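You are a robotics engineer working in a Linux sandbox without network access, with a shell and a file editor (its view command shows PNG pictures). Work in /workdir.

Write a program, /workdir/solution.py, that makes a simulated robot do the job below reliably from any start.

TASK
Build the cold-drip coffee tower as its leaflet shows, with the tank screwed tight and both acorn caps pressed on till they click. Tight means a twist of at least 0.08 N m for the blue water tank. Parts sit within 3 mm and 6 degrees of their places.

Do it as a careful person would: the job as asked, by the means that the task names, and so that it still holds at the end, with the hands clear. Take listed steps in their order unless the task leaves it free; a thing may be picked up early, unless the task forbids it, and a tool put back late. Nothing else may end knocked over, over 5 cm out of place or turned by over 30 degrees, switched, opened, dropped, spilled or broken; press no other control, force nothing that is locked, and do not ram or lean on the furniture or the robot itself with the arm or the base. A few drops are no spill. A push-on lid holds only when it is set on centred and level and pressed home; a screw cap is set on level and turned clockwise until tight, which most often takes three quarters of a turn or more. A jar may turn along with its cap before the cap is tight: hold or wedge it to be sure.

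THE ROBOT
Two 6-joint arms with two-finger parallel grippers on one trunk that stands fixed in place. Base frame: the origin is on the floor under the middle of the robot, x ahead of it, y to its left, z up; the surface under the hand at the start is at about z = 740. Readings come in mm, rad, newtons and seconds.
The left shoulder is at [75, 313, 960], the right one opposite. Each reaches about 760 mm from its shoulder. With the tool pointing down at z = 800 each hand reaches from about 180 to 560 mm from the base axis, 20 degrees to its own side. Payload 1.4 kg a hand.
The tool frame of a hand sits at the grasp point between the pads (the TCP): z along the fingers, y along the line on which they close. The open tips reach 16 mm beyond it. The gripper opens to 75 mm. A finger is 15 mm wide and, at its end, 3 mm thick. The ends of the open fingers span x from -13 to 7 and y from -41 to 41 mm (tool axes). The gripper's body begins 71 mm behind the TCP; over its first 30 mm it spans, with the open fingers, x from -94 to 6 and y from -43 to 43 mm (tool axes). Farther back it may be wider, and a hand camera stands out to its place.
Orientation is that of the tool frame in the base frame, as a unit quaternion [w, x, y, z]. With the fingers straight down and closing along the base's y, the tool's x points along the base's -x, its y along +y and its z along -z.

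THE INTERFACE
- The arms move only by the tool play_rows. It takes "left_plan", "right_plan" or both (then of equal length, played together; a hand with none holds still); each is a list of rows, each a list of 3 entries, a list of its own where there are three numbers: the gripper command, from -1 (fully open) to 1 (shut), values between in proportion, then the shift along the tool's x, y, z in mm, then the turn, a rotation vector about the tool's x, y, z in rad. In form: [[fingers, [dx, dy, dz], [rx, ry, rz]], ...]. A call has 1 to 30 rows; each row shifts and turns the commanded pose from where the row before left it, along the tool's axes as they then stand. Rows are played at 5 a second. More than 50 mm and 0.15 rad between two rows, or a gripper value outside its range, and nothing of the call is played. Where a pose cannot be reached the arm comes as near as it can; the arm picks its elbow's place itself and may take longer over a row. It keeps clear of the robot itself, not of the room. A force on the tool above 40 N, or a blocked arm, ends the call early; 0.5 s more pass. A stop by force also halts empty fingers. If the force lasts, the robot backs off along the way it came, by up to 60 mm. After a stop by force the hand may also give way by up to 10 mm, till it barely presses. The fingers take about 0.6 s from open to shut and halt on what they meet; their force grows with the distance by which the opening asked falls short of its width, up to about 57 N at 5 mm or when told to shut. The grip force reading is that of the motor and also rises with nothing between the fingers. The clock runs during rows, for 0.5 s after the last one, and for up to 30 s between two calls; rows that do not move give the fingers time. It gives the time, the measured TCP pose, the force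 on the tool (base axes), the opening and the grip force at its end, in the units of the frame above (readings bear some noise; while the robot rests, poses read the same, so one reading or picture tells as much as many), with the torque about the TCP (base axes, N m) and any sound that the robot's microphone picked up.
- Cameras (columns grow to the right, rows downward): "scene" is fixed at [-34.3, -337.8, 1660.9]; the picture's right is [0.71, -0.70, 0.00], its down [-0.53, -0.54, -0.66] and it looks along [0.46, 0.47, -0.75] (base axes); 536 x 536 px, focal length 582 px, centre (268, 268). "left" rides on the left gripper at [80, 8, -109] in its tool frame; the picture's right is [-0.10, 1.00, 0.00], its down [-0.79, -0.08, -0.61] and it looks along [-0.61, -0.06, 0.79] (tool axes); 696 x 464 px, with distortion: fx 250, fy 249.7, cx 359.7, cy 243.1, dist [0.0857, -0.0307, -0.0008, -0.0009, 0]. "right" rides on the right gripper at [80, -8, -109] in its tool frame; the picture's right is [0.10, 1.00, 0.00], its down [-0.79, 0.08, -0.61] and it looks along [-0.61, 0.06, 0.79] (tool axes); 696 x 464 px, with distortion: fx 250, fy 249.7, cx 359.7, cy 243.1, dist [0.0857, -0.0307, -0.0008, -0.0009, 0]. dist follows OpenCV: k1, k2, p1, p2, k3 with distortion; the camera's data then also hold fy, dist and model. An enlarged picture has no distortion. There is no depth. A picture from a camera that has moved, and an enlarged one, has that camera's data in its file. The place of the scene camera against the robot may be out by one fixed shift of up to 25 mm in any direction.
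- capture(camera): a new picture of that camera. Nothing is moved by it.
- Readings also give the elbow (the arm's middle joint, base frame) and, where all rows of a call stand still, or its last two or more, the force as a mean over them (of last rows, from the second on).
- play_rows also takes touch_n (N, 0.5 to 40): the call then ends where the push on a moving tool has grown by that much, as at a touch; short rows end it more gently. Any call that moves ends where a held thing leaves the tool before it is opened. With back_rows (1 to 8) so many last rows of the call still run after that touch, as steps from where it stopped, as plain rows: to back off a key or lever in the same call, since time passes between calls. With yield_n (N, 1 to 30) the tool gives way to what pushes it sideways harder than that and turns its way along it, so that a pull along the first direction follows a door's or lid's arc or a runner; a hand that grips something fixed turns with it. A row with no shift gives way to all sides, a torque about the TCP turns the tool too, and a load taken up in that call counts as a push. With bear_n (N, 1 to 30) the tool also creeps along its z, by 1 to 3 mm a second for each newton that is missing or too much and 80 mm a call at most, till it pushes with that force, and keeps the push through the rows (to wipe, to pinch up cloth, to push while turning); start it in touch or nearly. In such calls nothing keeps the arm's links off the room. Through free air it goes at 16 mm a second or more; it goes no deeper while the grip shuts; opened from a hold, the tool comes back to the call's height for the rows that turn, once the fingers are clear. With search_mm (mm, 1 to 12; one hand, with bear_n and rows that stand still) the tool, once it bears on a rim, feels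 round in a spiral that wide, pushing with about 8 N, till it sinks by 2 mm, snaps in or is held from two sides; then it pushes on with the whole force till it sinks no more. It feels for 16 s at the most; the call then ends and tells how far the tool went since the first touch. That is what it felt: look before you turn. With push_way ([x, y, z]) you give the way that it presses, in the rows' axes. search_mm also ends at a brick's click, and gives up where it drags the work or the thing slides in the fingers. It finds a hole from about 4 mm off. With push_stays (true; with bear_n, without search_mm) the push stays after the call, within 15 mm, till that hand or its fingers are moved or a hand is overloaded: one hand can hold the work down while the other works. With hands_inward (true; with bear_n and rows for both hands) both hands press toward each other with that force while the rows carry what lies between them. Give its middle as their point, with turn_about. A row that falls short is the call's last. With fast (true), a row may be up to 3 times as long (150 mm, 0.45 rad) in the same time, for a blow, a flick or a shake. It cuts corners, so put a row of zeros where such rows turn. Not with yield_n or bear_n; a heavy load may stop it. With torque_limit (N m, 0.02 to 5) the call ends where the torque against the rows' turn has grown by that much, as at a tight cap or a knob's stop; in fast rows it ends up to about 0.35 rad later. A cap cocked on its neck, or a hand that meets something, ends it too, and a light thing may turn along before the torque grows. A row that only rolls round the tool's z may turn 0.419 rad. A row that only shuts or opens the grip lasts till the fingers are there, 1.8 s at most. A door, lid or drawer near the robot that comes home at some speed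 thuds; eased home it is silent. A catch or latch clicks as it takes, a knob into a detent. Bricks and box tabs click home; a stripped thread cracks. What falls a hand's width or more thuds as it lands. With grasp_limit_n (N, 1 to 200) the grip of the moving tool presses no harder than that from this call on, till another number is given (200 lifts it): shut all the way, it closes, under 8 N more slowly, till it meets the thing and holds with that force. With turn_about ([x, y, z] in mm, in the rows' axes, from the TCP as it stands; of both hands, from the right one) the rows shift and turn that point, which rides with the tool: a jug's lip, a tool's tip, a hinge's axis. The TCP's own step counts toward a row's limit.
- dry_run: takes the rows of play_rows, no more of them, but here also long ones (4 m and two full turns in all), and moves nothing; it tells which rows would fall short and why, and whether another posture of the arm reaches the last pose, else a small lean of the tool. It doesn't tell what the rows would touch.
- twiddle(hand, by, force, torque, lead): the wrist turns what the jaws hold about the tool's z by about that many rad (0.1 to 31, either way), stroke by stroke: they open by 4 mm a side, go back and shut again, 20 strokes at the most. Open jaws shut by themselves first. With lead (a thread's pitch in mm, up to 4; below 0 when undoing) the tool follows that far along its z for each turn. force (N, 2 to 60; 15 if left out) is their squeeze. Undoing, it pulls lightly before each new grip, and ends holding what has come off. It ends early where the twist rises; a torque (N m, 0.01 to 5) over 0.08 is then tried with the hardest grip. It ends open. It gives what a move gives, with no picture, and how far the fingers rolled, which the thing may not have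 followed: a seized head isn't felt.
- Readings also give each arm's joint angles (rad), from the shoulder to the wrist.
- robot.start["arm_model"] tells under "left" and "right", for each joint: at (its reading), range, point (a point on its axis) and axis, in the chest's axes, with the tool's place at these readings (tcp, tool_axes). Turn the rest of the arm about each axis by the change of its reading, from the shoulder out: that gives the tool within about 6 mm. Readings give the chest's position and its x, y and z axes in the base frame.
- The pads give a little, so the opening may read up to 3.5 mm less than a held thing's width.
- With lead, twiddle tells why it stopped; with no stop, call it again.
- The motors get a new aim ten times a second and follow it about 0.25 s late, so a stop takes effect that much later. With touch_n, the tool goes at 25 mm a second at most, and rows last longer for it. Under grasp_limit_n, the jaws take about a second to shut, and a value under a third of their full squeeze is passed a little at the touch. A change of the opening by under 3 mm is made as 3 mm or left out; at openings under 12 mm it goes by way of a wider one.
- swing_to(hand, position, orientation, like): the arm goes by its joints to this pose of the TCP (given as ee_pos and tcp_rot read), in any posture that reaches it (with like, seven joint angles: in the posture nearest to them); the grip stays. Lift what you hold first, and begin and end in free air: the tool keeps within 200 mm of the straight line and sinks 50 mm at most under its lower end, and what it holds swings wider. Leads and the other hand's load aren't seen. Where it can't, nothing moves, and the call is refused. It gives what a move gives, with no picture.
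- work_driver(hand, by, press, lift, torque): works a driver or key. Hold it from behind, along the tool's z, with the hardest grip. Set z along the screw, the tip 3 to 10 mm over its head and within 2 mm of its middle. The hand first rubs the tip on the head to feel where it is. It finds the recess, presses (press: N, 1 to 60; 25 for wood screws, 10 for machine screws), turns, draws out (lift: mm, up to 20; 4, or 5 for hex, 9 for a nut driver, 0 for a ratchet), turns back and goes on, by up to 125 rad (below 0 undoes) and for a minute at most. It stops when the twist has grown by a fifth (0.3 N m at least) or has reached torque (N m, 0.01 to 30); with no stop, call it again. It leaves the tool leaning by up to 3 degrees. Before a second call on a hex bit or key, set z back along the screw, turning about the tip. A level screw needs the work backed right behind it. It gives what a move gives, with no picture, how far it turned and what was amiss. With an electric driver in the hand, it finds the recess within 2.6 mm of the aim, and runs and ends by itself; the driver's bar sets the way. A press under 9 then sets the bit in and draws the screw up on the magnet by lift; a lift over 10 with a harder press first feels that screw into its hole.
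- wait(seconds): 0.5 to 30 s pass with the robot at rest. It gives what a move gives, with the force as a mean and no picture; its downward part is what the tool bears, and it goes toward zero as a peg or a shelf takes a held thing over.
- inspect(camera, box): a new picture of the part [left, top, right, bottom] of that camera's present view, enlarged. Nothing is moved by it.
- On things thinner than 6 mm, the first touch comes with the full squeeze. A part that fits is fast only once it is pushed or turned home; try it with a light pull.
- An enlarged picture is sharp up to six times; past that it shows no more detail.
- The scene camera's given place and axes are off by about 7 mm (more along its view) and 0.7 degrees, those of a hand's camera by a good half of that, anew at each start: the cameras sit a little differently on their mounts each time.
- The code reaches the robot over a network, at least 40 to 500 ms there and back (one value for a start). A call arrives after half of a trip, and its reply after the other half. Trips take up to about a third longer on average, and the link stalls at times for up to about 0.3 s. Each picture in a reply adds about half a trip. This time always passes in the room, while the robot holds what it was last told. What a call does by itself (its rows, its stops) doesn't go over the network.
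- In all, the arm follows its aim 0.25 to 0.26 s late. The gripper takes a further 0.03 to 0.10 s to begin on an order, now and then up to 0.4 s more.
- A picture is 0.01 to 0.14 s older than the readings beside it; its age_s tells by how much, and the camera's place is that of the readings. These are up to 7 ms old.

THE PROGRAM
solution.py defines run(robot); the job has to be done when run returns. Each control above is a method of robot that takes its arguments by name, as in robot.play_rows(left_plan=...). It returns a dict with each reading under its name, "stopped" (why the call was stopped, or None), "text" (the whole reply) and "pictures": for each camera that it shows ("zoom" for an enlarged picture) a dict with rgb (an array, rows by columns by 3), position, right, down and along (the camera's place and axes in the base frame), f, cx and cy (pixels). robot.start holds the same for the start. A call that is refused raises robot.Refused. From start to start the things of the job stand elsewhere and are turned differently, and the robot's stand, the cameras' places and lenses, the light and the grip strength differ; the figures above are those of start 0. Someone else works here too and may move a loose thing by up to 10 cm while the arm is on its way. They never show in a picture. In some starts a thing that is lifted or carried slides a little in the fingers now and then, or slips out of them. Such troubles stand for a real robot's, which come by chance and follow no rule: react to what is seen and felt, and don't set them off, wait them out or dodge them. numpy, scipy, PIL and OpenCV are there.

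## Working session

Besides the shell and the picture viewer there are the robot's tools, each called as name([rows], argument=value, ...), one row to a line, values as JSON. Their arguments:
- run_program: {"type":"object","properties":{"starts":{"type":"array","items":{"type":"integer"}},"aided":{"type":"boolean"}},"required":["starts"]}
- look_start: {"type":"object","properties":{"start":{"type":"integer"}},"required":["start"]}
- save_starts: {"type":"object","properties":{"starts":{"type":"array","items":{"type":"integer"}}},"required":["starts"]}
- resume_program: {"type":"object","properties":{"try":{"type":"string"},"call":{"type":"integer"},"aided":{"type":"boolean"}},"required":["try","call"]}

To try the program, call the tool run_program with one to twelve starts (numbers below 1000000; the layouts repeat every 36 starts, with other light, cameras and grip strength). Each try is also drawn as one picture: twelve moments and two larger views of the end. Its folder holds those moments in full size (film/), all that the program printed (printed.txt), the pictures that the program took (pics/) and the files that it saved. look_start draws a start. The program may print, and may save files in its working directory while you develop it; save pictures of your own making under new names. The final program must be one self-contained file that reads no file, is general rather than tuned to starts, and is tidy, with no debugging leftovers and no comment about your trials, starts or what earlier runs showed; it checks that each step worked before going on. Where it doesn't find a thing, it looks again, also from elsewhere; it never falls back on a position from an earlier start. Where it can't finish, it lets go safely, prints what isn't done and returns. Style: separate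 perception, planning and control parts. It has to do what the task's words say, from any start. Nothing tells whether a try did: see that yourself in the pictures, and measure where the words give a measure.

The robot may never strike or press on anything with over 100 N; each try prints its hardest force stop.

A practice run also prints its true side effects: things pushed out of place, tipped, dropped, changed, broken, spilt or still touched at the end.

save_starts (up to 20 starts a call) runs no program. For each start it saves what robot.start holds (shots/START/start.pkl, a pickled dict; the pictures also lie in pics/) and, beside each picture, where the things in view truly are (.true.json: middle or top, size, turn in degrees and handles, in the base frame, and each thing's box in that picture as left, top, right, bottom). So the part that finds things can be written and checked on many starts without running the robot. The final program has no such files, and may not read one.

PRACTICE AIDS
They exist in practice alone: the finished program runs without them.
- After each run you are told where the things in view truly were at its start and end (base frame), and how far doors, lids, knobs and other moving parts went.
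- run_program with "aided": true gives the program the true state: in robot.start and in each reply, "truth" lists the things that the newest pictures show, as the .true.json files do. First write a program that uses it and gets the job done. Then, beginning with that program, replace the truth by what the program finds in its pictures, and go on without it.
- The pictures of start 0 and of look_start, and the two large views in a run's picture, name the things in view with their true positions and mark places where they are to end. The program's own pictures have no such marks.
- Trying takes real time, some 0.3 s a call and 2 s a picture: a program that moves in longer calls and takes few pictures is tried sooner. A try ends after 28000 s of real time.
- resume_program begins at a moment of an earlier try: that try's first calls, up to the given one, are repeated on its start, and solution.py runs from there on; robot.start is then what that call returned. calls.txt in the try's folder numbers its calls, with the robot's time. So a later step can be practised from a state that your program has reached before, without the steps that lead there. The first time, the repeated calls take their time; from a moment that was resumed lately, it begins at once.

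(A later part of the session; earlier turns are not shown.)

```bash
cd /workdir && cat src/60_control.py src/30_kit.py
```

```text
# ======================================================================================
# Control: the joints are springs with friction, so the command has to lead the wanted pose
# ======================================================================================

CLICKS, POP = {"snap", "click"}, "pop"  # what is heard when a cap goes home, and when it comes off


class Arm:
    """Moves one hand by rows, and keeps track of the joint angles that it is commanded to."""
    STIFFNESS = np.array([80.0, 80.0, 80.0, 10.0, 10.0, 10.0]) * 1000
    FRICTION_LAG = np.array([4.0, 12.0, 7.0, 7.0, 4.0, 4.0]) / 1000
    BRISK, GENTLE, CREEP = 36.0, 12.0, 4.0  # mm a row
    GAIN = 0.45  # the share of a miss that one call corrects
    STRIDE = 2.5  # a step down
    STALL, STALL_IN_AIR = 11.0, 25.0  # how far the command may go down while the tool stands still
    TURN_WEIGHT = 2.5  # what a turn of the tool counts against a turn of a joint
    MM_PER_RAD = 300.0
    MOST_ROWS = 30

    def __init__(self, robot, hand, hands, sounds):
        self.robot, self.hand, self.hands, self.sounds = robot, hand, hands, sounds
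        self.command, self.jaws, self.in_step, self.trim = hand.joints, -1.0, True, np.zeros(6)

    def call(self, control, **arguments):
        try:
            reply = getattr(self.robot, control)(**arguments)
        except self.robot.Refused as refusal:
            raise Setback(f"the {self.hand.name} arm refused a move: {refusal}") from refusal
        for hand in self.hands:
            hand.read(reply)
        self.sounds.update(sound for sound in (*CLICKS, POP) if sound in str(reply.get("heard")))
        return reply

    def steps(self, route):
        """The tool's steps, in its own axes, between sets of joint angles."""
        tools = [forward(self.hand.name, joints) for joints in route]
        return [inverse(first) @ last for first, last in zip(tools, tools[1:])]

    def play(self, commands, **options):
        """Plays a row for each set of joint angles; a call that ends early leaves the command where the arm is."""
        name, commands = self.hand.name, np.clip(commands, JOINT_LOW + 0.005, JOINT_HIGH - 0.005)
        for start in range(0, len(commands), self.MOST_ROWS):
            some = commands[start:start + self.MOST_ROWS]
            rows = [[self.jaws, step[:3, 3].tolist(), rotvec(step).tolist()] for step in self.steps([self.command, *some])]
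            reply = self.call("play_rows", **{f"{name}_plan": rows}, **options)
            self.command = some[-1]
            if reply["stopped"] or "out of reach" in reply["text"]:
                self.command, self.in_step = self.hand.joints, False
                raise Setback(f"the {name} arm stopped: {reply['stopped'] or 'out of reach'}")

    def follow(self, route, pace):
        """Goes through sets of joint angles, easing in and out."""
        route = np.vstack([np.linspace(first, last, 8) for first, last in zip([self.command, *route], route)])
        lengths = [max(norm(step[:3, 3]), self.MM_PER_RAD * norm(rotvec(step))) for step in self.steps(route)]
        marks = np.r_[0, np.cumsum(np.add(lengths, 1e-6))]
        count = int(marks[-1] / pace) + 3
        strides = np.minimum(np.minimum(np.arange(count), np.arange(count)[::-1]) + 1, 3)
        reached = np.cumsum(strides) / strides.sum() * marks[-1]
        self.play(np.array([np.interp(reached, marks, angles) for angles in route.T]).T)

    def regain_step(self):
        """Makes the command known again after a call has ended early; the hand has to be in free air."""
        if not self.in_step:
            tool = forward(self.hand.name, self.hand.joints)
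            self.command, self.in_step = self.hand.joints, True
            self.call("swing_to", hand=self.hand.name, position=tool[:3, 3].tolist(),
                      orientation=np.roll(Rotation.from_matrix(tool[:3, :3]).as_quat(), 1).tolist(),
                      like=np.insert(self.hand.joints, 2, 0).tolist())

    def trace(self, tools, pace):
        """Goes through poses, leading each joint by its friction and by what it has lately fallen short."""
        route = np.array([self.hand.joints_for(tool)[0] for tool in tools])
        self.follow(route + self.trim + self.FRICTION_LAG * np.tanh(np.gradient(route, axis=0) * len(route) / 0.005), pace)
        self.trim = self.trim + 0.15 * np.clip(route[-1] - self.hand.joints, -0.012, 0.012)

    def slide(self, tool, pace=GENTLE):
        """Goes in a straight line to a pose."""
        self.trace([blend(self.hand.pose, tool, share) for share in np.linspace(0, 1, 6)], pace)

    def jacobian(self, point):
        """How a point that rides with the tool moves with the joints."""
        twists = self.hand.joint_twists()
        return twists[:3] + np.cross(twists[3:].T, apply(self.hand.pose, point)).T

    def correction(self, shift, point, tool):
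        """A small change of the joints that shifts a point on the tool, while the tool turns toward a pose."""
        rows = np.vstack([self.jacobian(point), self.TURN_WEIGHT * self.hand.joint_twists()[3:]])
        wanted = np.r_[shift, self.TURN_WEIGHT * self.GAIN * rotvec(tool @ inverse(self.hand.pose))]
        return np.linalg.solve(rows.T @ rows + np.eye(6), rows.T @ wanted)

    def nudge(self, shift, point, tool):
        self.play([self.command + self.correction(shift, point, tool)])

    def bear(self, push, point, tool):
        """Pushes down harder by some newtons at a point on the tool, and keeps it over where a pose has it."""
        lead = -push * self.jacobian(point)[2] / self.STIFFNESS
        self.follow([self.command + lead + self.correction(self.GAIN * self.miss(tool, point) * LEVEL, point, tool)], self.GENTLE)

    def turn(self, angle, point, tool):
        """Turns the tool on from a pose about the upright through a point on it, and gives the new pose."""
        goal = turned(tool, angle * UP, apply(tool, point))
        step = self.hand.joints_for(goal)[0] - self.hand.joints_for(tool)[0]
        self.follow([self.command + step + self.correction(self.GAIN * self.miss(tool, point) * LEVEL, point, tool)], self.BRISK)
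        return goal

    def miss(self, tool, point):
        """The way from a point on the tool to where a pose has it."""
        return apply(tool, point) - apply(self.hand.pose, point)

    def steer(self, tool, point, across, high, tries=14):
        """Brings a point on the tool to where a pose has it, within tolerances across and in height."""
        self.slide(tool)
        for _ in range(tries):
            miss = self.miss(tool, point)
            if norm(miss[:2]) < across and abs(miss[2]) < high:
                return True
            self.nudge(miss * (0.6, 0.6, 0.9), point, tool)
        return False

    def lower(self, tool, point, mouth):
        """Lowers a point on the tool to where a pose has it, most closely on line at the height of a mouth.

        Where something holds it up, it stops and takes the push off again. Tells whether it got there.
        """
        lowest, behind = np.inf, 0.0
        for _ in range(50):
            miss, height = self.miss(tool, point), apply(self.hand.pose, point)[2] - mouth
            if miss[2] > -0.5:
                return True
            if height < lowest - 1.2:
                lowest, behind = height, 0.0
            if behind > (self.STALL if height < 2 else self.STALL_IN_AIR):
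                break
            stride = self.STRIDE * (norm(miss[:2]) < 0.9 + 0.3 * abs(height))
            self.nudge(self.GAIN * miss * LEVEL - stride * UP, point, tool)
            behind += stride
        self.nudge(behind * UP, point, tool)
        return False

    def ease(self):
        """Takes all push and twist off the tool."""
        self.follow([self.hand.joints], self.GENTLE)

    def rise(self):
        """Lifts the tool a little by the shoulder alone, so that it can't dip on the way."""
        self.play([self.command - [0, 1.8 * self.FRICTION_LAG[1], 0, 0, 0, 0]])

    def twist(self):
        """The clockwise twist (N m) about the upright that the last joint puts out, its own friction included."""
        lead = self.command[5] - self.hand.joints[5]
        return -self.STIFFNESS[5] / 1000 * lead / self.hand.joint_twists()[5, 5]

    def grips(self, width):
        return -4.5 < self.hand.opening - width < 2.5 and self.hand.squeeze > 4

    def open(self, width):
        self.jaws = 1 - 2 * width / FULL_OPENING
        self.play([self.command], grasp_limit_n=200)

    def shut(self, squeeze):
        self.jaws = 1.0
        self.play([self.command] * 2, grasp_limit_n=squeeze)


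# ======================================================================================
# The kit and the hands
# ======================================================================================

POST_X = 64.0
PLAY = 0.6
JAW_GAP = 7.0
DOME_CENTRE = 11.3
DOME = [(8.45 * np.cos(angle), DOME_CENTRE + 8.45 * np.sin(angle)) for angle in np.arange(0, 90, 15) * DEG]
SHAPES = {
    "base": Plate(179, 99.5, 26, 7.7, [(-POST_X, 6.4, 16, False), (POST_X, 6.4, 16, False), (0, 28.3, 16, False)]),
    "round-hole shelf": Plate(159.5, 57.5, 10, 4.5,
                              [(-POST_X, 5.6, 10, False), (POST_X, 5.6, 10, False), (0, 24.5, 10, False)]),
    "square-hole shelf": Plate(159.5, 47.5, 10, 4.5,
                               [(-POST_X, 5.6, 10, False), (POST_X, 5.6, 10, False), (0, 9.5, 10, True)]),
    "rack": Plate(230, 52, 22, 4.4),
    "block": Plate(160, 55, 40, 4),
    "cork pad": Lathe([(0, 0), (25.9, 0), (27.4, 1.5), (27.4, 7.8), (26.2, 9), (0, 9)], [3]),
    "carafe": Lathe([(0, 0), (24.8, 0), (27.25, 2.6), (27.25, 42), (21, 54), (21, 60), (18.2, 60), (18.2, 54),
                     (24.45, 41.3), (24.45, 4), (0, 4)], [5, 6], clear=True),
    "funnel": Lathe([(4.9, 0), (16, 0), (17.4, 1.4), (17.4, 8), (23, 8), (23, 20), (4.9, 8)], [5, 6]),
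    "two-pin post": Lathe([(0, 0), (3.8, 0), (5, 1.2), (5, 14), (9, 14), (9, 98), (5, 98), (5, 120.8), (3.8, 122),
                           (0, 122)], [5, 7]),
    "collar": Lathe([(21.45, 0), (22.7, 0), (23.9, 1.2), (23.9, 7), (28, 7), (28, 15), (22.55, 15), (21.45, 11.5)],
                    [5, 6]),
    "cup": Lathe([(0, 0), (18.8, 0), (20.8, 2), (20.8, 24), (26, 24), (26, 60), (23.1, 60), (23.1, 27), (18, 27),
                  (18, 4), (0, 4)], [5, 6], clear=True),
    "filter": Lathe([(0, 0), (16.3, 0), (17.3, 1), (17.3, 3), (2.5, 3), (2.5, 36), (6, 36), (6, 49), (5, 50), (0, 50)],
                    [3, 7]),
    "dish": Lathe([(5.9, 0), (21.3, 0), (22.5, 1.3), (22.5, 6), (26, 6), (26, 15), (23.35, 15), (22.2, 8.8), (5.9, 7)],
                  [5, 6, 8]),
    "socket post": Lathe([(0, 0), (9, 0), (9, 86), (5, 86), (5, 103.8), (3.8, 105), (0, 105)], [2, 4]),
    "acorn cap": Lathe([(0, 0), (8.45, 0), *DOME, (0, 19.75)], [2]),
    "valve": Keyed([(0, 0), (1.5, 0), (3.5, 9), (3.5, 31), (14, 31), (14, 46), (9.5, 46), (9.5, 33), (0, 33)],
                   [5, 6], 8.9, 11, 31),
    "tank": Lathe([(0, 0), (9, 0), (9, 10), (28.05, 10), (28.05, 60.7), (25.2, 60.7), (25.2, 14), (0, 14)], [4, 5],
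                  clear=True),
    "lid": Lathe([(0, 0), (23.1, 0), (24.6, 1.5), (24.6, 6), (28, 6), (28, 10), (27, 11), (7, 11), (7, 22.5),
                  (5.5, 24), (0, 24)], [5, 8]),
}

RACKED = [("two-pin post", 90, 8), ("two-pin post", 30, 8), ("socket post", -30, 6), ("socket post", -90, 6)]
TRAY = [cuboid((-58, 58), (-80, 80), (0, 4)), cuboid((-47, -37), (-80, 80), (0, 12)), cuboid((37, 47), (-80, 80), (0, 12))]
CORK_STAND = Lathe([(0, 0), (25, 0), (25, 12), (0, 12)])


class Part(NamedTuple):
    host: str  # the part of the tower that takes it
    seat: float  # the height of its foot over its host's foot
    width: float  # what it measures between the jaws
    tips: tuple  # heights over its foot at which the fingertips may end, the best first
    squeeze: float
    period: float = 0.0  # the turn that brings it onto itself; 0 if it is round
    rim: float = -np.inf  # the height over its seated foot at which the fingertips would meet the tower
    lead: float = 0.0  # how far it goes into its host before the fit gets close
    proud: float = 0.0  # how far it may stand above its seat till it is pressed or screwed home
    gap: float = JAW_GAP  # how far each open jaw stands off it

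    @property
    def depth(self):
        """How far above its seat it is clear of its host."""
        return SHAPES[self.host].height - self.seat

    @property
    def entry(self):
        """How far above its seat it has to be centred."""
        return self.depth - self.lead


PARTS = {
    "cork pad": Part("base", 10, 54.8, (4.5,), 20, rim=16),
    "carafe": Part("base", 19, 54.5, (24,), 20),
    "funnel": Part("carafe", 52, 46, (10,), 20),
    "two-pin post": Part("base", 12, 18, (68, 76), 30),
    "round-hole shelf": Part("two-pin post", 98, 57.5, (-2, -5, 2), 35, np.pi),
    "collar": Part("round-hole shelf", 3, 56, (9.5,), 25, rim=7),
    "cup": Part("collar", -9, 52, (40,), 20),
    "filter": Part("cup", 4, 12, (39,), 20, lead=33, gap=4),
    "dish": Part("cup", 54, 52, (8,), 20, rim=6),
    "socket post": Part("two-pin post", 108, 18, (56, 64), 30),
    "square-hole shelf": Part("socket post", 86, 47.5, (-2, -5, 2), 35, np.pi),
    "acorn cap": Part("socket post", 96, 16.9, (4,), 55, rim=0, proud=1.5),
    "valve": Part("square-hole shelf", -21, 28, (34,), 30, np.pi / 2, rim=31, lead=9),
    "tank": Part("valve", 37.5, 56.1, (38,), 15, proud=4.5),
    "lid": Part("tank", 54.7, 14, (13.5,), 25),
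}
POSTS = ("two-pin post", "socket post")
PAIRED = (*POSTS, "acorn cap")
BURIED = ("cork pad", "filter")
# The leaflet's steps: each part, and the end of the tower that it goes to (0 for the middle).
BASE = ("base", 0)
STEPS = [(name, end) for name in PARTS for end in ((1, -1) if name in PAIRED else (0,))]

# A finger in tool axes, with y counted outward from its pad.
FINGER_END = [(7, 0, 16), (7, 3, 16), (-5, 0, 16), (-5, 3, 16), (-19, 0, 0), (-19, 5, 0),
              (7, 0, -11), (7, 7, -11), (-27, 0, -11), (-27, 7, -11)]
FINGER_ROOT = [(7, 0, -11), (7, 7, -11), (-27, 0, -11), (-27, 7, -11), (7, 23.5, -50), (-90, 23.5, -53), (-90, 4, -53),
               (7, 4.5, -66), (7, 23.5, -66), (-93, 4.5, -66), (-93, 23.5, -66)]
FINGERS = {side: [Convex(np.multiply(FINGER_END, [1, side, 1]), 5), Convex(np.multiply(FINGER_ROOT, [1, side, 1]), 11)]
           for side in (-1, 1)}
PALM = [cuboid((-94, 7), (-45, 45), (-92, -62)), cuboid((-76, -12), (-32, 32), (-200, -92), 20),
        cuboid((-12, 80), (-12, 12), (-135, -117))]
LINKS = [cuboid((-45, 310), (-45, 45), (-45, 45), 45), cuboid((-35, 285), (-35, 35), (-35, 70), 30),
         cuboid((-35, 105), (-36, 36), (-40, 40), 25)]
PINCH = np.array([2.0, 0.0, 14.0])
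CAMERA_CASE = cuboid((-21, 21), (-17, 17), (-28, -0.5))
# The edges that the left camera sees on its own open gripper; the right one is its mirror image.
GRIPPER_EDGES = [[(7, 40.7, 13.3), (7, 44.7, -9.6)], [(7, -40.6, 13.3), (7, -44.6, -9.6)],
                 [(7, 46.8, -15.3), (7, 60.1, -47.3)], [(7, -46.7, -15.3), (7, -60.1, -47.3)],
                 [(7, 8, -62.4), (7, 25, -62.4)], [(7, 34, -67.3), (7, 57, -67.3)], [(7, -44, -61), (7, -59, -61)]]
```

```bash
cd /workdir && cat src/44_scene.py src/43_finder.py src/50_planning.py
```

```text
class Setback(Exception):
    """A step didn't come out as planned."""


class Lost(Setback):
    """A thing isn't where it was taken to be."""

    def __init__(self, thing):
        super().__init__(f"the {thing.name} isn't where it should be")
        self.thing = thing


class Scene:
    """What is known of the table: the things of the kit, the tower so far and the fixed surroundings."""
    # For each thing that can be found by itself: its foot's height over the table, and the support that proves it.
    FINDABLE = {"base": (0, 0.5), "round-hole shelf": (12, 0.55), "square-hole shelf": (12, 0.6), "rack": (0, 0.55),
                "block": (0, 0.45), "cork pad": (12, 0.33), "carafe": (0, 0.35), "funnel": (0, 0.45), "collar": (0, 0.45),
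                "cup": (0, 0.32), "filter": (0, 0.35), "dish": (0, 0.4), "valve": (9, 0.4), "tank": (30, 0.35),
                "lid": (0, 0.45), "acorn cap": (0, 0.42)}
    WALL_Y = 700.0

    def __init__(self, hands):
        self.hands, self.things, self.tower, self.tray = hands, [], {}, None
        self.fixtures = [(cuboid((200, 1200), (-900, 900), (600, TABLE_Z), 500), np.eye(4)),
                         (cuboid((-500, 1200), (self.WALL_Y, 900), (0, 2000), 500), np.eye(4))]

    def named(self, name):
        return [thing for thing in self.things if thing.name == name]

    def loose(self, name):
        return [thing for thing in self.named(name) if thing not in self.tower.values()]

    def held_by(self, hand):
        return [thing for thing in self.things if thing.parent is hand]

    def screens(self):
        """All that a camera can't see through."""
        solids = [(thing.shape, thing.pose) for thing in self.things if not thing.shape.clear]
        return solids + [solid for hand in self.hands.values() for solid in hand.solids()]

    def stand(self, thing, frame, doubt=2.0):
        """Notes that a thing stands upright at a pose, with a doubt (mm, degrees) as to where on the table."""
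        thing.settle(upright(frame), (doubt, doubt, 0.5, 0, 0, doubt * isinstance(thing.shape, Plate)))
        if thing not in self.things:
            self.things.append(thing)

    def forget(self, thing):
        self.things = [other for other in self.things if other is not thing]
        self.tower = {step: part for step, part in self.tower.items() if part is not thing}

    def seat(self, name, end):
        """Where a part belongs, and the part of the tower that takes it."""
        part = PARTS[name]
        hosts = [(host, at) for (kind, at), host in self.tower.items() if kind == part.host and at * end >= 0]
        mouths = [apply(host.pose, (0 if at else end * POST_X, 0, part.seat + part.entry)) for host, at in hosts]
        along = mouths[0] - mouths[1] if len(hosts) == 2 else hosts[0][0].pose[:3, 0]
        return pose(np.mean(mouths, axis=0) - part.entry * UP, np.arctan2(along[1], along[0]) * UP), hosts[0][0]

    def straighten(self):
        """Expects the tower to stand plumb where its base was last seen, with each part within the play of its seat."""
        for step, thing in self.tower.items():
            if thing.name == "base":
                self.stand(thing, shifted(thing.pose, (TABLE_Z - thing.position[2]) * UP))
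            else:
                (seat, host), part = self.seat(*step), PARTS[thing.name]
                height = np.clip(thing.position[2] - seat[2, 3], 0, part.proud)
                spread = (PLAY, PLAY, 1.0 if part.proud else 0.4, 0.5, 0.5, 0.7 * bool(part.period))
                thing.settle(shifted(seat, height * UP), spread, host)

    def place_camera(self, view):
        """Finds the play of a view's arm from the known things in it."""
        screens = [(thing.shape, thing.pose) for thing in self.things if not thing.shape.clear]
        Fit([view.hand]).add([view], self.things, screens + view.hand.solids(), search=True)

    def examine(self, views, name, frame, doubt):
        """Fits an upright thing near a pose to the views; gives its support and its pose."""
        body = Body(name, SHAPES[name])
        body.settle(frame, (doubt, doubt, 0.5, 0, 0, 2 * isinstance(body.shape, Plate)))
        others = [thing for thing in self.things if thing.name != name or norm(thing.position - body.position) > 10]
        screens = [(thing.shape, thing.pose) for thing in [body, *others] if not thing.shape.clear]
        fit = Fit([body])
        for view in views:
            fit.add([view], [body], view.hand.solids() + screens)
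        fit.refine((4, 3, 2))
        support = fit.support(body)
        body.deviation[2] = 0
        return support, body.pose

    def sightings(self, finder, name, rigour):
        """The poses in which the finder's views show a thing of a kind on its holder or on the table, the surest first."""
        holder, proof = self.FINDABLE[name]
        for foot in sorted({holder, 0}, reverse=True):
            frames = finder.propose(SHAPES[name], TABLE_Z + foot, 8 if name == "acorn cap" else 3)
            found = sorted((self.examine(finder.views, name, frame, 3) for frame in frames), key=lambda option: -option[0])
            if found[0][0] > rigour * proof:
                return [frame for support, frame in found if support > rigour * proof]
        return []

    def posts_in_rack(self, views, name):
        """The poses of the racked posts of a kind; two of a kind share an end, the one that the views bear out."""
        options = [(0, [])]
        for rack, way in itertools.product(self.named("rack"), (1, -1)):
            posts = [(kind, *self.examine(views, kind, rack.pose @ pose((way * along, 0, foot)), 1.5))
                     for kind, along, foot in RACKED]
            options.append((sum(support for _, support, _ in posts),
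                            [frame for kind, support, frame in posts if kind == name and support > 0.4]))
        return max(options, key=lambda option: option[0])[1]

    def missing(self):
        return [name for name in [*self.FINDABLE, *POSTS] if len(self.named(name)) < 1 + (name in PAIRED)]

    def take_stock(self, views, rigour=1.0):
        """Looks in the views for all that is missing of the kit, asking for a share of the usual proof."""
        finder = Finder(views, (250, -340), (850, 730))
        for name in self.missing():
            for frame in self.posts_in_rack(views, name) if name in POSTS else self.sightings(finder, name, rigour):
                if name in self.missing() and all(norm(frame[:3, 3] - thing.position) > 10 for thing in self.things):
                    self.stand(Body(name, SHAPES[name]), frame)

    def add_holders(self):
        """Adds what the cork and the shelves lie on, and turns the valve's hidden square as its block is turned."""
        cork, lower, upper, valve, block = (self.named(name)[0] for name in (
            "cork pad", "round-hole shelf", "square-hole shelf", "valve", "block"))
        self.tray = pose([*(lower.position + upper.position)[:2] / 2, TABLE_Z], lower.pose[:3, :3])
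        self.fixtures += [(piece, self.tray) for piece in TRAY] + [(CORK_STAND, pose([*cork.position[:2], TABLE_Z]))]
        self.stand(valve, pose(valve.position, block.pose[:3, :3]))

    def found_tower(self):
        """Makes the base the tower's first part, with its end 1 to the left."""
        base = self.named("base")[0]
        self.stand(base, pose(base.position, yaw_of(base.pose) % np.pi * UP))
        self.tower = {BASE: base, **self.tower}
        self.straighten()

    def add_leaflet(self, spots):
        """Adds the leaflet as a slab: the leaning plane that holds the most spots of texture behind the kit."""
        spots = spots[np.all((spots > (600, -60, TABLE_Z + 30)) & (spots < (1050, self.WALL_Y - 40, 1050)), axis=1)]
        triples = spots[np.random.default_rng(0).integers(len(spots), size=(500, 3))]
        normals = unit(np.cross(triples[:, 1] - triples[:, 0], triples[:, 2] - triples[:, 0]))
        on_plane = np.abs(np.einsum("nmi,ni->nm", spots - triples[:, :1], normals)) < 5
        spots = spots[on_plane[np.argmax(on_plane.sum(axis=1) * (np.abs(normals[:, 0]) > 0.6))]]
        normal = np.linalg.svd(spots - spots.mean(axis=0), full_matrices=False)[2][2]
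        normal *= np.sign(normal[0])
        level = unit(np.cross(UP, normal))
        frame = pose(spots.mean(axis=0), np.c_[normal, level, np.cross(normal, level)])
        low, high = np.percentile(apply(inverse(frame), spots), (0.5, 99.5), axis=0)
        self.fixtures.append((cuboid((0, 60), (low[1] - 40, high[1] + 40), (-300, high[2] + 60), 500), frame))


class Eyes:
    """Takes pictures with the hand cameras and brings the scene into line with them."""

    def __init__(self, robot, scene):
        self.robot, self.scene = robot, scene

    def view(self, hand, box):
        return View(self.robot.inspect(camera=hand.name, box=box)["pictures"]["zoom"], hand)

    def close_up(self, hand, points):
        """An enlarged view that takes in the points."""
        lens = self.robot.start["pictures"][hand.name]
        size = np.array(lens["rgb"].shape[1::-1])
        local = apply(inverse(hand.pose @ hand.mount), points)
        pixels = local[:, :2] / np.maximum(local[:, 2:], 20) * lens["f"] + (lens["cx"], lens["cy"])
        margin = 22 * lens["f"] / np.median(norm(local))
        half = size / 2 * np.clip(np.max((np.ptp(pixels, axis=0) + 2 * margin) / size), 1 / 5.5, 1)
        centre = np.clip((pixels.min(axis=0) + pixels.max(axis=0)) / 2, half, size - half)
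        return self.view(hand, np.rint([*(centre - half), *(centre + half)]).astype(int).tolist())

    def look(self, hands, points, groups):
        """Fits groups of bodies to close-ups of the points, beginning with the camera that gives the better fit."""
        views = [self.close_up(hand, points) for hand in hands]
        fit = Fit(list(dict.fromkeys([*hands, *(link for group in groups for body in group for link in body.lineage())])))
        before, results = fit.state(), []
        for order in itertools.permutations(views[::-1]):
            fit.restore(before)
            fit.seek(order, groups, self.scene.screens)
            supports = [fit.support(*group, view=view) for group in groups for view in views]
            results.append((sum(supports), fit.state()))
            if min(supports) > 0.7:
                break
        fit.restore(max(results, key=lambda result: result[0])[1])
        return fit


class Finder:
    """Proposes places for upright shapes from maps of the edges that many views agree on at each height."""
    CELL, LEVEL = 1.25, 3.0

    def __init__(self, views, low, high):
        self.views, self.low = views, np.array(low, float)
        self.size = tuple(int(span / self.CELL) for span in np.subtract(high, low))
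        self.masks = [view.free_of_gripper() for view in views]
        self.maps = {}

    def edge_map(self, level):
        if level not in self.maps:
            total, weight = 0.0, 0.3
            for view, mask in zip(self.views, self.masks):
                camera = inverse(view.camera)
                lens = np.array([[view.focal, 0, view.centre[0]], [0, view.focal, view.centre[1]], [0, 0, 1]])
                warp = lens @ np.c_[camera[:3, :2] * self.CELL, apply(camera, [*self.low, level * self.LEVEL])]
                image, seen = (cv2.warpPerspective(source, warp, self.size, flags=cv2.INTER_LINEAR | cv2.WARP_INVERSE_MAP)
                               for source in (view.image, mask))
                eye = view.camera[:3, 3] - [*self.low, level * self.LEVEL]
                x, y = (((np.arange(self.size[k]) * self.CELL - eye[k]) / eye[2]).astype(np.float32) for k in (0, 1))
                share = cv2.erode(seen, np.ones((7, 7), np.uint8)) / (1 + (x ** 2 + y[:, None] ** 2) ** 2)
                total = total + edge_field(image, 2 * Outline.FAINTEST) * share[..., None]
                weight = weight + share
            self.maps[level] = (total / weight[..., None]).astype(np.float16)
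        return self.maps[level].astype(np.float32)

    def merits(self, rows):
        """For each cell, how well the edge rows (point and tangent about the origin) lie on the maps there."""
        half = int(np.abs(rows[:, :2]).max() / self.CELL) + 2
        levels, total = np.rint(rows[:, 2] / self.LEVEL), 0.0
        for level in np.unique(levels):
            some = rows[levels == level]
            stamp = np.zeros((2 * half + 1, 2 * half + 1, 2), np.float32)
            cells = np.rint(some[:, :2] / self.CELL).astype(int) + half
            np.add.at(stamp, (cells[:, 1], cells[:, 0]), -doubled(some[:, 3:5]))
            total = total + cv2.matchTemplate(cv2.copyMakeBorder(self.edge_map(level), *[half] * 4, 0), stamp, cv2.TM_CCORR)
        return total / len(rows)

    def propose(self, shape, foot, count):
        """The likeliest poses of a shape whose foot is at a given height."""
        rows = shape.top_edges(self.CELL)
        best, yaws = np.full(self.size[::-1], -1.0), np.zeros(self.size[::-1])
        for yaw in np.arange(0, np.pi, 3.5 / shape.radius) if isinstance(shape, Plate) else [0.0]:
            frame = pose(foot * UP, yaw * UP)
            merits = self.merits(np.c_[apply(frame, rows[:, :3]), rows[:, 3:] @ frame[:3, :3].T])
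            yaws[merits > best] = yaw
            best = np.maximum(best, merits)
        frames = []
        for _ in range(count):
            cell = cv2.minMaxLoc(best)[3]
            frames.append(pose([*(self.low + np.multiply(cell, self.CELL)), foot], yaws[cell[::-1]] * UP))
            cv2.circle(best, cell, 5, -1, -1)
        return frames


# ======================================================================================
# Planning: grips, postures and paths that keep clear of the scene
# ======================================================================================

STANDOFF, LIFT, HOVER = 55.0, 50.0, 22.0


def backed_off(tool, distance=STANDOFF):
    return tool @ pose((0, 0, -distance))


def open_width(thing):
    return min(PARTS[thing.name].width + 2 * PARTS[thing.name].gap, FULL_OPENING)


def tip_height(name, grip):
    """How high over a part's foot the fingertips end with a grip on it."""
    return min(apply(grip, FINGERS[side][0].skin + (0, side * PARTS[name].width / 2, 0))[:, 2].min() for side in FINGERS)


def drop_height(name, grip):
    """How far above its seat a part has to be let go because the fingers can't follow it."""
    return max(PARTS[name].rim + 1 - tip_height(name, grip), 0.0)


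class Station(NamedTuple):
    """A place at which a thing is taken or let go."""
    frame: np.ndarray
    rise: float  # how far the thing goes straight up from there
    period: float = 0.0  # the thing may be turned there by multiples of this; 0 if any turn will do
    in_tower: bool = False


class Planner:
    """Plans for one hand in the scene as it stands; bodies to ignore are no obstacles."""
    LEAST_ROOM = 0.05
    WIDE_BERTH, ARM_MARGIN = 25.0, 35.0
    RAISED = np.array([-0.1, 1.35, 0.9])

    def __init__(self, scene, hand, ignore=()):
        self.scene, self.hand = scene, hand
        self.load = [apply(inverse(hand.pose) @ thing.pose, thing.shape.skin)
                     for thing in scene.held_by(hand) if thing not in ignore]
        self.obstacles = scene.fixtures + [(thing.shape, thing.pose) for thing in scene.things
                                           if thing.parent is not hand and thing not in ignore]
        other = scene.hands[OTHER[hand.name]]
        if other not in ignore:
            self.avoid(other)

    def avoid(self, hand, margin=ARM_MARGIN):
        self.obstacles += [(Padded(shape, margin), frame) for shape, frame in hand.solids()]

    def skin(self, joints, opening=None):
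        """Points all over the arm and its load."""
        hand = self.hand.at(joints, opening)
        return np.vstack([apply(frame, shape.skin) for shape, frame in hand.solids()]
                         + [apply(hand.pose, points) for points in self.load])

    def gaps(self, points, extra=()):
        """How far each point is from the nearest obstacle, up to a wide berth."""
        gaps = np.full(len(points), self.WIDE_BERTH)
        low, high = points.min(axis=0), points.max(axis=0)
        for shape, frame in [*self.obstacles, *extra]:
            centre = apply(frame, (shape.low + shape.high) / 2)
            half = np.abs(frame[:3, :3]) @ (shape.high - shape.low) / 2 + self.WIDE_BERTH
            if np.all(centre + half > low) and np.all(centre - half < high):
                near = np.nonzero(np.all(np.abs(points - centre) < half, axis=1))[0]
                gaps[near] = np.minimum(gaps[near], shape.distance(apply(inverse(frame), points[near])))
        return gaps

    def is_roomy(self, joints):
        return self.gaps(self.skin(joints)).min() >= self.WIDE_BERTH

    def strain(self, tools):
        """What it costs the arm to take all these poses; infinite if it can't."""
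        joints, rooms = zip(*map(self.hand.joints_for, tools))
        if min(rooms) < self.LEAST_ROOM:
            return np.inf
        return 60 * max(0.22 - min(rooms), 0) ** 2 + 0.6 * (joints[0][4] - np.pi / 2) ** 2 + 0.25 * joints[0][5] ** 2

    def crowding(self, tool, opening, extra):
        """What it costs that the open hand comes near other things on its way to a pose; infinite if it touches."""
        cost = 0.0
        for distance in (0, STANDOFF / 2, STANDOFF):
            points = self.skin(self.hand.joints_for(backed_off(tool, distance))[0], opening)
            wanted = np.clip(0.13 * (norm(points - apply(tool, PINCH)) - opening / 2), 1.5, 20)
            share = np.min(self.gaps(points, extra) / wanted)
            if share < 0.3:
                return np.inf
            cost = max(cost, 8 * max(1 - share, 0) ** 2)
        return cost

    def best_turn(self, thing, grip, station):
        """The cost and the tool's pose for the turn of a thing at a station that suits a grip best."""
        top = station.frame[:3, 3] + station.rise * UP
        frame = shifted(station.frame, station.in_tower * (drop_height(thing.name, grip) + 1) * UP)
        extra = [] if thing.parent is self.hand else [(thing.shape, frame)]
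        turns = np.arange(0, 6.28, station.period or 12 * DEG)
        tools = np.array([frame @ pose(turn=angle * UP) @ grip for angle in turns])
        tools = tools[solve_joints(self.hand.name, tools)[1] > -0.15]
        strains = [self.strain([tool, shifted(tool, top - frame[:3, 3]), backed_off(tool)]) for tool in tools]
        best = (np.inf, None)
        for index in np.argsort(strains):
            if strains[index] < best[0]:
                cost = strains[index] + self.crowding(tools[index], open_width(thing), extra)
                best = min(best, (cost, tools[index]), key=lambda option: option[0])
        return best

    def best_grip(self, thing, destination=None):
        """The tool's pose for taking a thing so that it can be brought to a station; None if there is none."""
        best = (np.inf, None)
        for cost, grip in sorted(grips_for(thing.name), key=lambda option: option[0]):
            if cost < best[0]:
                taking, tool = self.best_turn(thing, grip, Station(thing.pose, LIFT, PARTS[thing.name].period))
                cost += taking
                if destination and cost < best[0]:
                    cost += self.best_turn(thing, grip, destination)[0]
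                best = min(best, (cost, tool), key=lambda option: option[0])
        return best[1]

    def free_spots(self, thing):
        """Stations on the table with room around them for a thing, the roomiest and nearest to the left arm first."""
        spots = np.array(list(itertools.product(range(360, 600, 20), range(-140, 640, 20), [TABLE_Z + 8.0])))
        room = np.min([shape.distance(apply(inverse(frame), spots)) for shape, frame in self.obstacles[1:]], axis=0)
        room -= thing.shape.radius
        merits = np.minimum(room, 40) - 0.1 * norm(spots - SHOULDER["left"]) - 0.1 * norm(spots - thing.position)
        return [Station(pose(spots[index] - 8 * UP), LIFT) for index in np.argsort(-merits) if room[index] > 12]

    def hook(self, shelf, pull):
        """The pose in which the shut fingertips reach into a shelf's middle hole to draw it along; None if there is none."""
        best = (np.inf, None)
        for tilt, swing in itertools.product(np.arange(20, 56, 5) * DEG, np.arange(-30, 31, 10) * DEG):
            tool = tool_pose(shelf.position + 3 * UP, tilt, bearing(self.hand.name, shelf.position) + swing) @ pose((-5, 0, -16))
            cost = self.strain([tool, shifted(tool, 30 * UP), shifted(tool, pull)]) + tilt ** 2
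            if cost < best[0]:
                cost += sum(self.crowding(shifted(tool, share * pull), 0, []) for share in (0, 0.5, 1))
                best = min(best, (cost, tool), key=lambda option: option[0])
        return best[1]

    def swing(self, thing, way):
        """How far the hand can circle a thing that it holds, counter-clockwise (way 1) or clockwise (-1)."""
        angle = 0.0
        while abs(angle) < 100 * DEG:
            tool = turned(self.hand.pose, (angle + way * 5 * DEG) * UP, thing.position)
            if self.strain([tool, backed_off(tool, 30)]) > 2 or self.crowding(tool, open_width(thing), []) > 1:
                break
            angle += way * 5 * DEG
        return angle

    def path(self, goal):
        """The shortest of some ways by raised postures to the goal's joints that keeps its distance."""
        ends = (self.hand.joints, goal)
        tips = [forward(self.hand.name, joints)[:3, 3] for joints in ends]
        slack = [self.gaps(self.skin(joints)).min() for joints in ends]

        @functools.cache
        def margin(first, last):
            least = np.inf
            for joints in np.linspace(first, last, int(travel(np.subtract(last, first)) / 25) + 2):
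                tip = forward(self.hand.name, joints)[:3, 3]
                wanted = min(self.WIDE_BERTH, *(0.7 * gap - 1 + 0.15 * norm(tip - end) for gap, end in zip(slack, tips)))
                least = min(least, self.gaps(self.skin(joints)).min() - wanted)
                if least < -10:
                    break
            return least

        def detours(joints):
            raised = np.r_[joints[0], self.RAISED, joints[4:]]
            return ([joints + share * (raised - joints) for share in (0, 0.25, 0.55, 1)]
                    + [joints - [0, angle, 0, 0, 0, 0] for angle in (0.1, 0.22, 0.4)])

        routes = [[ends[0], first, last, goal] for first, last in itertools.product(*map(detours, ends))]
        best = (-10.0, None)
        for route in sorted(routes, key=lambda route: sum(map(travel, np.diff(route, axis=0)))):
            least = min(margin(tuple(first), tuple(last)) for first, last in zip(route, route[1:]))
            best = max(best, (least, route[1:]), key=lambda option: option[0])
            if least >= 0:
                break
        return best[1]

    def watch_post(self, points, screens, other_eye):
        """The joints from which this hand's camera best sees the points, across the sight of another eye."""
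        centre, options = points.mean(axis=0), []
        for swing, dip, distance in itertools.product(np.arange(-60, 61, 15) * DEG, np.array([15, 28, 40]) * DEG, (270, 340, 430)):
            heading = bearing(self.hand.name, centre) + swing
            eye = centre - distance * tool_pose(centre, np.pi / 2 - dip, heading)[:3, 2]
            tool = tool_pose(eye, 57 * DEG - dip, heading) @ pose(-self.hand.mount[:3, 3])
            alike = unit(eye - centre) @ unit(other_eye - centre)
            cost = self.strain([tool]) + 3 * alike ** 2 + distance / 300 - dip
            if np.isfinite(cost):
                options.append((cost + 4 * hidden(points, eye, screens).mean(), self.hand.joints_for(tool)[0]))
        options.sort(key=lambda option: option[0])
        return next((joints for _, joints in options if self.is_roomy(joints)), None)


def grips_for(name):
    """Ways to hold a part: what each costs, and the tool's pose in the part's frame.

    The jaws close level, but a board may also be pinched by two opposite edges, with the hand leaning across it.
    """
    part, board = PARTS[name], isinstance(SHAPES[name], Plate)
    tilts = np.arange(-45, 46, 15) if board else np.arange(10, 81, 5)
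    leans = np.array([0, -7, 7, -13, 13] if board else [0]) * DEG
    headings = np.arange(0, part.period, 15 * DEG) if part.period and not board else [0.0]
    for tilt, lean, heading, (rank, tips) in itertools.product(tilts * DEG, leans, headings, enumerate(part.tips)):
        grip = pose(turn=(lean, 0, 0)) @ tool_pose((0, 0, 0), tilt, heading) @ pose(-PINCH)
        lowest = min(apply(grip, FINGERS[side][0].skin + (0, side * part.width / 2, 0))[:, 2].min() for side in FINGERS)
        if bool(lean) == (tips < -3):
            yield 1.5 * tilt ** 2 + 3 * abs(lean) + 0.3 * rank, shifted(grip, (tips - lowest) * UP)
```

```bash
cd /workdir && cat src/40_perception.py src/41_fit.py
```

```text
# ======================================================================================
# Perception: bodies with uncertain poses, fitted to the edges in the hand cameras' pictures
# ======================================================================================

class Body:
    """Something that rests on a parent, off its resting pose by deviation (in units of its spread)."""

    def __init__(self, name="", shape=None):
        self.name, self.shape = name, shape
        self.parent, self.rest, self.spread, self.deviation = None, np.eye(4), np.zeros((6, 6)), np.zeros(6)

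    def settle(self, frame, spread, parent=None, axes=None):
        """Rests it at a pose; the spread (3 in mm, 3 in degrees) holds in its own axes, or in those given."""
        self.parent, self.deviation = parent, np.zeros(6)
        self.rest = inverse(parent.pose) @ frame if parent else frame
        self.spread = np.diag(np.multiply(spread, [1, 1, 1, DEG, DEG, DEG]))
        if axes is not None:
            self.spread = adjoint(inverse(frame) @ axes) @ self.spread

    @property
    def pose(self):
        step = self.spread @ self.deviation
        local = self.rest @ pose(step[:3], step[3:])
        return self.parent.pose @ local if self.parent else local

    @property
    def position(self):
        return self.pose[:3, 3]

    def twists(self):
        """The twist about the base origin that each unit of deviation gives."""
        return adjoint(self.pose) @ self.spread

    def lineage(self):
        return [self] + (self.parent.lineage() if self.parent else [])


class Hand(Body):
    """Where a tool truly is: on its stand, by the joint readings plus their offsets, sag under weight and play."""
    PLAY = np.array([0.12, 0.08, 0.08, 0.13, 0.13, 0.13]) * DEG
    WEIGHT_CENTRE = (-35.0, 0.0, -100.0)
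    MOST_ELBOW_ERROR = 10.3 * DEG

    def __init__(self, name, start):
        super().__init__(name)
        self.spread = np.diag(self.PLAY)
        self.stand, self.offsets, self.sag, self.lens = np.eye(4), np.zeros(6), np.zeros(6), 1.0
        self.read(start)
        picture = start["pictures"][name]
        axes = Rotation.from_matrix(np.c_[picture["right"], picture["down"], picture["along"]]).as_matrix()
        self.mount = inverse(forward(name, self.joints)) @ pose(picture["position"], axes)

    def read(self, reply):
        turn = Rotation.from_quat(np.roll(reply[f"{self.name}_tcp_rot"], -1)).as_matrix()
        self.joints = solve_joints(self.name, pose(reply[f"{self.name}_ee_pos"], turn))[0]
        self.opening, self.squeeze = reply[f"{self.name}_width"], reply[f"{self.name}_grip_force"]

    def levers(self, joints):
        """The lever (m) of the gripper's weight about each joint."""
        tool, points, axes = chain(self.name, joints)
        return np.cross(apply(tool, self.WEIGHT_CENTRE) - points, axes)[:, 2] / 1000

    def error(self, joints):
        """True joint angles less read ones."""
        return self.offsets + self.sag * self.levers(joints) + self.spread @ self.deviation

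    @property
    def true_joints(self):
        return self.joints + self.error(self.joints)

    def footing(self, joints, way=1):
        """The stand as it acts at read joints (way 1) or true ones (-1): a nearly straight arm can't take all its shift."""
        bend = joints[2] - STRAIGHT_ELBOW
        pitch, yaw = joints[1] + bend / 2, -SIDE[self.name] * joints[0]
        along = way * np.array([np.sin(pitch) * np.cos(yaw), np.sin(pitch) * np.sin(yaw), np.cos(pitch)])
        shift = (apply(self.stand, SHOULDER[self.name]) - SHOULDER[self.name]) @ along
        bends = np.maximum(bend + np.array([1, 0, -1]) * self.MOST_ELBOW_ERROR, 0)
        least, reach, most = (UPPER_ARM + FOREARM_SPAN) * np.cos(bends / 2)
        return shifted(self.stand, (min(max(shift, least - reach), most - reach) - shift) * along)

    @property
    def pose(self):
        return self.footing(self.joints) @ forward(self.name, self.true_joints)

    def joint_twists(self):
        _, points, axes = chain(self.name, self.true_joints)
        return adjoint(self.footing(self.joints)) @ np.vstack([np.cross(points, axes).T, axes.T])

    def twists(self):
        return self.joint_twists() @ self.spread

    def pieces(self, opening):
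        """The gripper's solids in tool axes."""
        fingers = [(piece, pose((0, side * opening / 2, 0))) for side in FINGERS for piece in FINGERS[side]]
        return fingers + [(piece, np.eye(4)) for piece in PALM] + [(CAMERA_CASE, self.mount)]

    def solids(self):
        """The solids of the gripper and of the arm's links."""
        tool, points, axes = chain(self.name, self.true_joints)
        ways = unit(np.diff(points[1:5], axis=0))
        links = [pose(point, np.c_[way, axes[1], np.cross(way, axes[1])]) for point, way in zip(points[1:], ways)]
        pieces = [(shape, tool @ frame) for shape, frame in self.pieces(self.opening)]
        footing = self.footing(self.joints)
        return [(shape, footing @ frame) for shape, frame in [*pieces, *zip(LINKS, links)]]

    def joints_for(self, tool):
        """The readings at which the tool truly has a pose, and the room that they leave to the arm's limits."""
        true_joints, true_room = solve_joints(self.name, tool)
        joints, room = solve_joints(self.name, inverse(self.footing(true_joints, -1)) @ tool)
        joints = joints - self.error(joints - self.error(joints))
        return joints, min(room, true_room, *(joints - JOINT_LOW), *(JOINT_HIGH - joints))

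    def at(self, joints, opening=None):
        """A copy of this hand in another posture."""
        other = copy.copy(self)
        other.joints, other.opening = joints, self.opening if opening is None else opening
        return other


class View:
    """An undistorted picture from the camera on a hand."""

    def __init__(self, picture, hand):
        self.image, self.hand, self.nominal_focal = np.ascontiguousarray(picture["rgb"]), hand, picture["f"]
        self.centre = np.array([picture["cx"], picture["cy"]]) - 0.5
        self.size = np.array(self.image.shape[1::-1])

    @property
    def focal(self):
        return self.nominal_focal * self.hand.lens

    @property
    def camera(self):
        return self.hand.pose @ self.hand.mount

    def rays(self, pixels):
        return np.c_[(pixels - self.centre) / self.focal, np.ones(len(pixels))]

    def free_of_gripper(self):
        """A mask of the pixels that the hand's own gripper doesn't cover."""
        mask = np.ones(self.image.shape[:2], np.uint8)
        for shape, frame in self.hand.pieces(self.hand.opening):
            local = apply(inverse(self.hand.mount) @ frame, shape.skin)
            local = local[local[:, 2] > 10]
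            if len(local):
                outline = cv2.convexHull((local[:, :2] / local[:, 2:] * self.focal + self.centre).astype(np.int32))
                cv2.fillConvexPoly(mask, outline, 0)
        return cv2.erode(mask, np.ones((9, 9), np.uint8))


def edge_field(image, floor):
    """For each pixel the doubled angle of its gradient, as a vector that nears length 1 above the floor."""
    smooth = cv2.GaussianBlur(image.astype(np.float32), (0, 0), 0.7)
    dx, dy = (cv2.Sobel(smooth, -1, x, 1 - x, scale=1 / 8) for x in (1, 0))
    xx, yy, xy = (cv2.transform(product, np.ones((1, 3))) for product in (dx * dx, dy * dy, dx * dy))
    power = xx + yy
    power += cv2.GaussianBlur(power, (0, 0), 2.5) + np.float32(floor ** 2)
    return cv2.merge([(xx - yy) / power, 2 * xy / power])


def doubled(normals):
    return np.c_[normals[:, 0] ** 2 - normals[:, 1] ** 2, 2 * normals[:, 0] * normals[:, 1]].astype(np.float32)


class Outline:
    """Points on those edges of a body that a view should show."""
    MOST_POINTS = 200
    FAINTEST = 1.5

    def __init__(self, view, body, solids):
        self.view, self.body = view, body
        frame, camera = body.pose, view.camera
        eye = apply(inverse(frame), camera[:3, 3])
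        rows = body.shape.edges(eye, max(1.2, 3 * norm(eye) / view.focal))
        local = apply(inverse(camera) @ frame, rows[:, :3])
        pixels = local[:, :2] / np.maximum(local[:, 2:], 1e-3) * view.focal + view.centre
        rows = rows[np.all((pixels > 5) & (pixels < view.size - 6), axis=1)]
        rows = rows[~hidden(apply(frame, rows[:, :3]), camera[:3, 3], solids)]
        self.rows = rows[np.linspace(0, len(rows) - 1, min(len(rows), self.MOST_POINTS)).astype(int)]
        self.tolerance = np.hypot(0.6, 0.2 * view.focal / np.median(norm(local)))

    def project(self, free=()):
        """Pixels and normals of the points, and how the pixels move with the deviations of the free bodies."""
        frame, camera = self.body.pose, inverse(self.view.camera)
        points = apply(frame, self.rows[:, :3])
        local = apply(camera, points)
        slopes = local[:, :2] / local[:, 2:]
        by_shift = (camera[:2, :3] - slopes[..., None] * camera[2, :3]) * self.view.focal / local[:, 2:, None]
        tangents = unit(np.einsum("nij,nj->ni", by_shift, self.rows[:, 3:] @ frame[:3, :3].T))
        twists = np.zeros((6, len(free), 6))
        for index, body in enumerate(free):
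            sign = (body in self.body.lineage()) - (body is self.view.hand)
            if sign:
                twists[:, index] = sign * body.twists()
        moves = np.concatenate([by_shift, np.cross(points[:, None], by_shift)], axis=2) @ twists.reshape(6, -1)
        return slopes * self.view.focal + self.view.centre, tangents[:, ::-1] * [-1, 1], moves

    def offsets(self, pixels, normals, reach):
        """How far (px) along each normal the likeliest edge lies in the picture; infinite where none does."""
        along = np.arange(-int(reach) - 4, int(reach) + 5)
        spots = (pixels[:, None, None] + along[:, None] * normals[:, None, None]
                 + np.arange(-2, 3)[:, None, None] * (normals[:, ::-1] * [1, -1])[:, None, None])
        strips = cv2.remap(self.view.image, spots.reshape(len(pixels), -1, 2).astype(np.float32), None, cv2.INTER_LINEAR,
                           borderMode=cv2.BORDER_REPLICATE).reshape(len(pixels), 5, -1, 3).astype(np.float32)
        strips = (strips[:, :, :-2] + 2 * strips[:, :, 1:-1] + strips[:, :, 2:]) / 4
        profile = strips.mean(axis=1)
        slope = norm(profile[:, 2:] - profile[:, :-2]) / 2
        askew = norm(strips[:, 4] + strips[:, 3] - strips[:, 1] - strips[:, 0])[:, 2:-2] / 6
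        before, peak, after, along = slope[:, :-2], slope[:, 1:-1], slope[:, 2:], along[3:-3]
        is_edge = (peak > before) & (peak >= after) & (peak > self.FAINTEST) & (peak > 1.7 * askew)
        merit = is_edge * peak ** 0.7 * np.exp(-1.5 * (along / reach) ** 2)
        exact = along + (before - after) / 2 / np.minimum(before - 2 * peak + after, -1e-6)
        return np.take_along_axis(np.where(is_edge, exact, np.inf), merit.argmax(axis=1)[:, None], axis=1)[:, 0]

    def matches(self):
        """For each point, whether the picture has an edge there."""
        return np.abs(self.offsets(*self.project()[:2], 3 * self.tolerance)) < 1.2 * self.tolerance


class Fit:
    """Moves the free bodies, within their spreads, till the outlines lie on the pictures' edges."""
    FEWEST_POINTS = 8
    SURE = 0.55

    def __init__(self, free):
        self.free, self.outlines = free, []
        self.information = np.eye(6 * len(free))

    def nudge(self, step):
        for body, part in zip(self.free, step.reshape(-1, 6)):
            body.deviation = body.deviation + part

    def state(self):
        return self.outlines, [(body.spread, body.deviation) for body in self.free]

    def restore(self, state):
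        self.outlines = state[0]
        for body, (spread, deviation) in zip(self.free, state[1]):
            body.spread, body.deviation = spread, deviation

    def add(self, views, bodies, solids, search=False):
        outlines = [Outline(view, body, solids) for view in views for body in bodies]
        outlines = [outline for outline in outlines if len(outline.rows) >= self.FEWEST_POINTS]
        self.outlines = self.outlines + outlines
        if outlines and search:
            self.search(outlines)
            self.refine((4, 3, 2))

    def search(self, outlines):
        """Tries a grid over the three ways in which some outlines are least sure, and takes the best."""
        views = list(dict.fromkeys(outline.view for outline in outlines))
        field = np.hstack([edge_field(view.image, 2 * Outline.FAINTEST) for view in views])
        pixels, normals, moves = map(np.concatenate, zip(*(outline.project(self.free) for outline in outlines)))
        pixels[:, 0] += np.concatenate([[views.index(outline.view) * outline.view.size[0]] * len(outline.rows)
                                        for outline in outlines])
        few = slice(None, None, 1 + len(pixels) // 220)
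        pixels, normals, moves = pixels[few], doubled(normals[few]), moves[few]
        root = np.linalg.cholesky(np.linalg.inv(self.information))
        _, sizes, ways = np.linalg.svd((moves @ root).reshape(2 * len(pixels), -1), full_matrices=False)
        sizes, ways = sizes[:3] / np.sqrt(len(pixels)) + 1e-6, ways[:3] @ root.T
        pitch = next(pitch for pitch in 2.5 * 1.2 ** np.arange(60) if np.prod(2 * (3 * sizes // pitch) + 1) < 5000)
        centres, spans = np.zeros((1, 3)), 3 * sizes
        while pitch > 1.2:
            steps = [np.arange(-(span // pitch), span // pitch + 1) * pitch for span in spans]
            tries = (centres[:, None] + np.stack(np.meshgrid(*steps), axis=-1).reshape(-1, 3) / sizes).reshape(-1, 3)
            spots = pixels + (tries @ (moves @ ways.T).reshape(-1, 3).T).reshape(len(tries), -1, 2)
            found = cv2.remap(cv2.GaussianBlur(field, (0, 0), 0.45 * pitch), spots.astype(np.float32), None, cv2.INTER_LINEAR)
            merit = found.reshape(len(tries), -1) @ normals.ravel() * np.exp(-norm(tries) ** 2 / 40)
            centres, spans, pitch = tries[np.argsort(-merit)[:60]], np.minimum(spans, pitch / 2), pitch / 2
        self.nudge(centres[0] @ ways)

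    def search_wider(self, body, views, screens):
        """Seeks a poorly fitted body, with all that rests on it, over a wider range; keeps a clearly better fit."""
        group = list(dict.fromkeys(outline.body for outline in self.outlines if body in outline.body.lineage()))
        support = self.support(*group)
        if support < self.SURE and self.count(*group) >= 4 * self.FEWEST_POINTS:
            before = self.state()
            self.outlines = [outline for outline in self.outlines if outline.body not in group]
            body.spread = 4 * body.spread
            for member in [body, *group]:
                member.deviation = np.zeros(6)
            self.refine((2,))
            self.add(views, group, screens(), search=True)
            self.redraw(views, group, screens())
            if self.support(*group) < max(support + 0.1, 0.8 * self.SURE):
                self.restore(before)

    def seek(self, views, groups, screens):
        """Fits groups of bodies, each sought as one; the first group places the cameras, one after the other."""
        bodies = sum(groups, [])
        self.information = np.eye(len(self.information))
        for view in views:
            self.add([view], groups[0], screens(), search=True)
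        for group in groups[1:]:
            self.add(views, group, screens(), search=True)
        self.redraw(views, bodies, screens())
        for body in bodies:
            self.search_wider(body, views, screens)

    def redraw(self, views, bodies, solids):
        """Works out anew which edges the bodies show where they now are, and fits again."""
        self.outlines = [outline for outline in self.outlines if outline.body not in bodies]
        self.add(views, bodies, solids)
        self.refine((4, 3, 2, 2))

    def refine(self, reaches):
        for reach in reaches:
            self.information = np.eye(len(self.information))
            pull = -np.concatenate([body.deviation for body in self.free])
            for outline in self.outlines:
                pixels, normals, moves = outline.project(self.free)
                misses = outline.offsets(pixels, normals, reach * outline.tolerance) / outline.tolerance
                found = np.isfinite(misses)
                rows, misses = np.einsum("ni,nij->nj", normals, moves)[found] / outline.tolerance, misses[found]
                weights = min(1.0, 40 / len(pixels)) / (1 + (2.5 * misses / reach) ** 2)
                self.information += rows.T @ (rows * weights[:, None])
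                pull += rows.T @ (misses * weights)
            self.nudge(np.linalg.solve(self.information, pull))

    def count(self, *bodies):
        return sum(len(outline.rows) for outline in self.outlines if outline.body in bodies)

    def support(self, *bodies, view=None):
        """The share of the bodies' edge points that the pictures, or one of them, bear out; few points count for less."""
        matches = [outline.matches() for outline in self.outlines if outline.body in bodies and view in (None, outline.view)]
        return sum(map(np.sum, matches)) / (sum(map(len, matches)) + self.FEWEST_POINTS)
```

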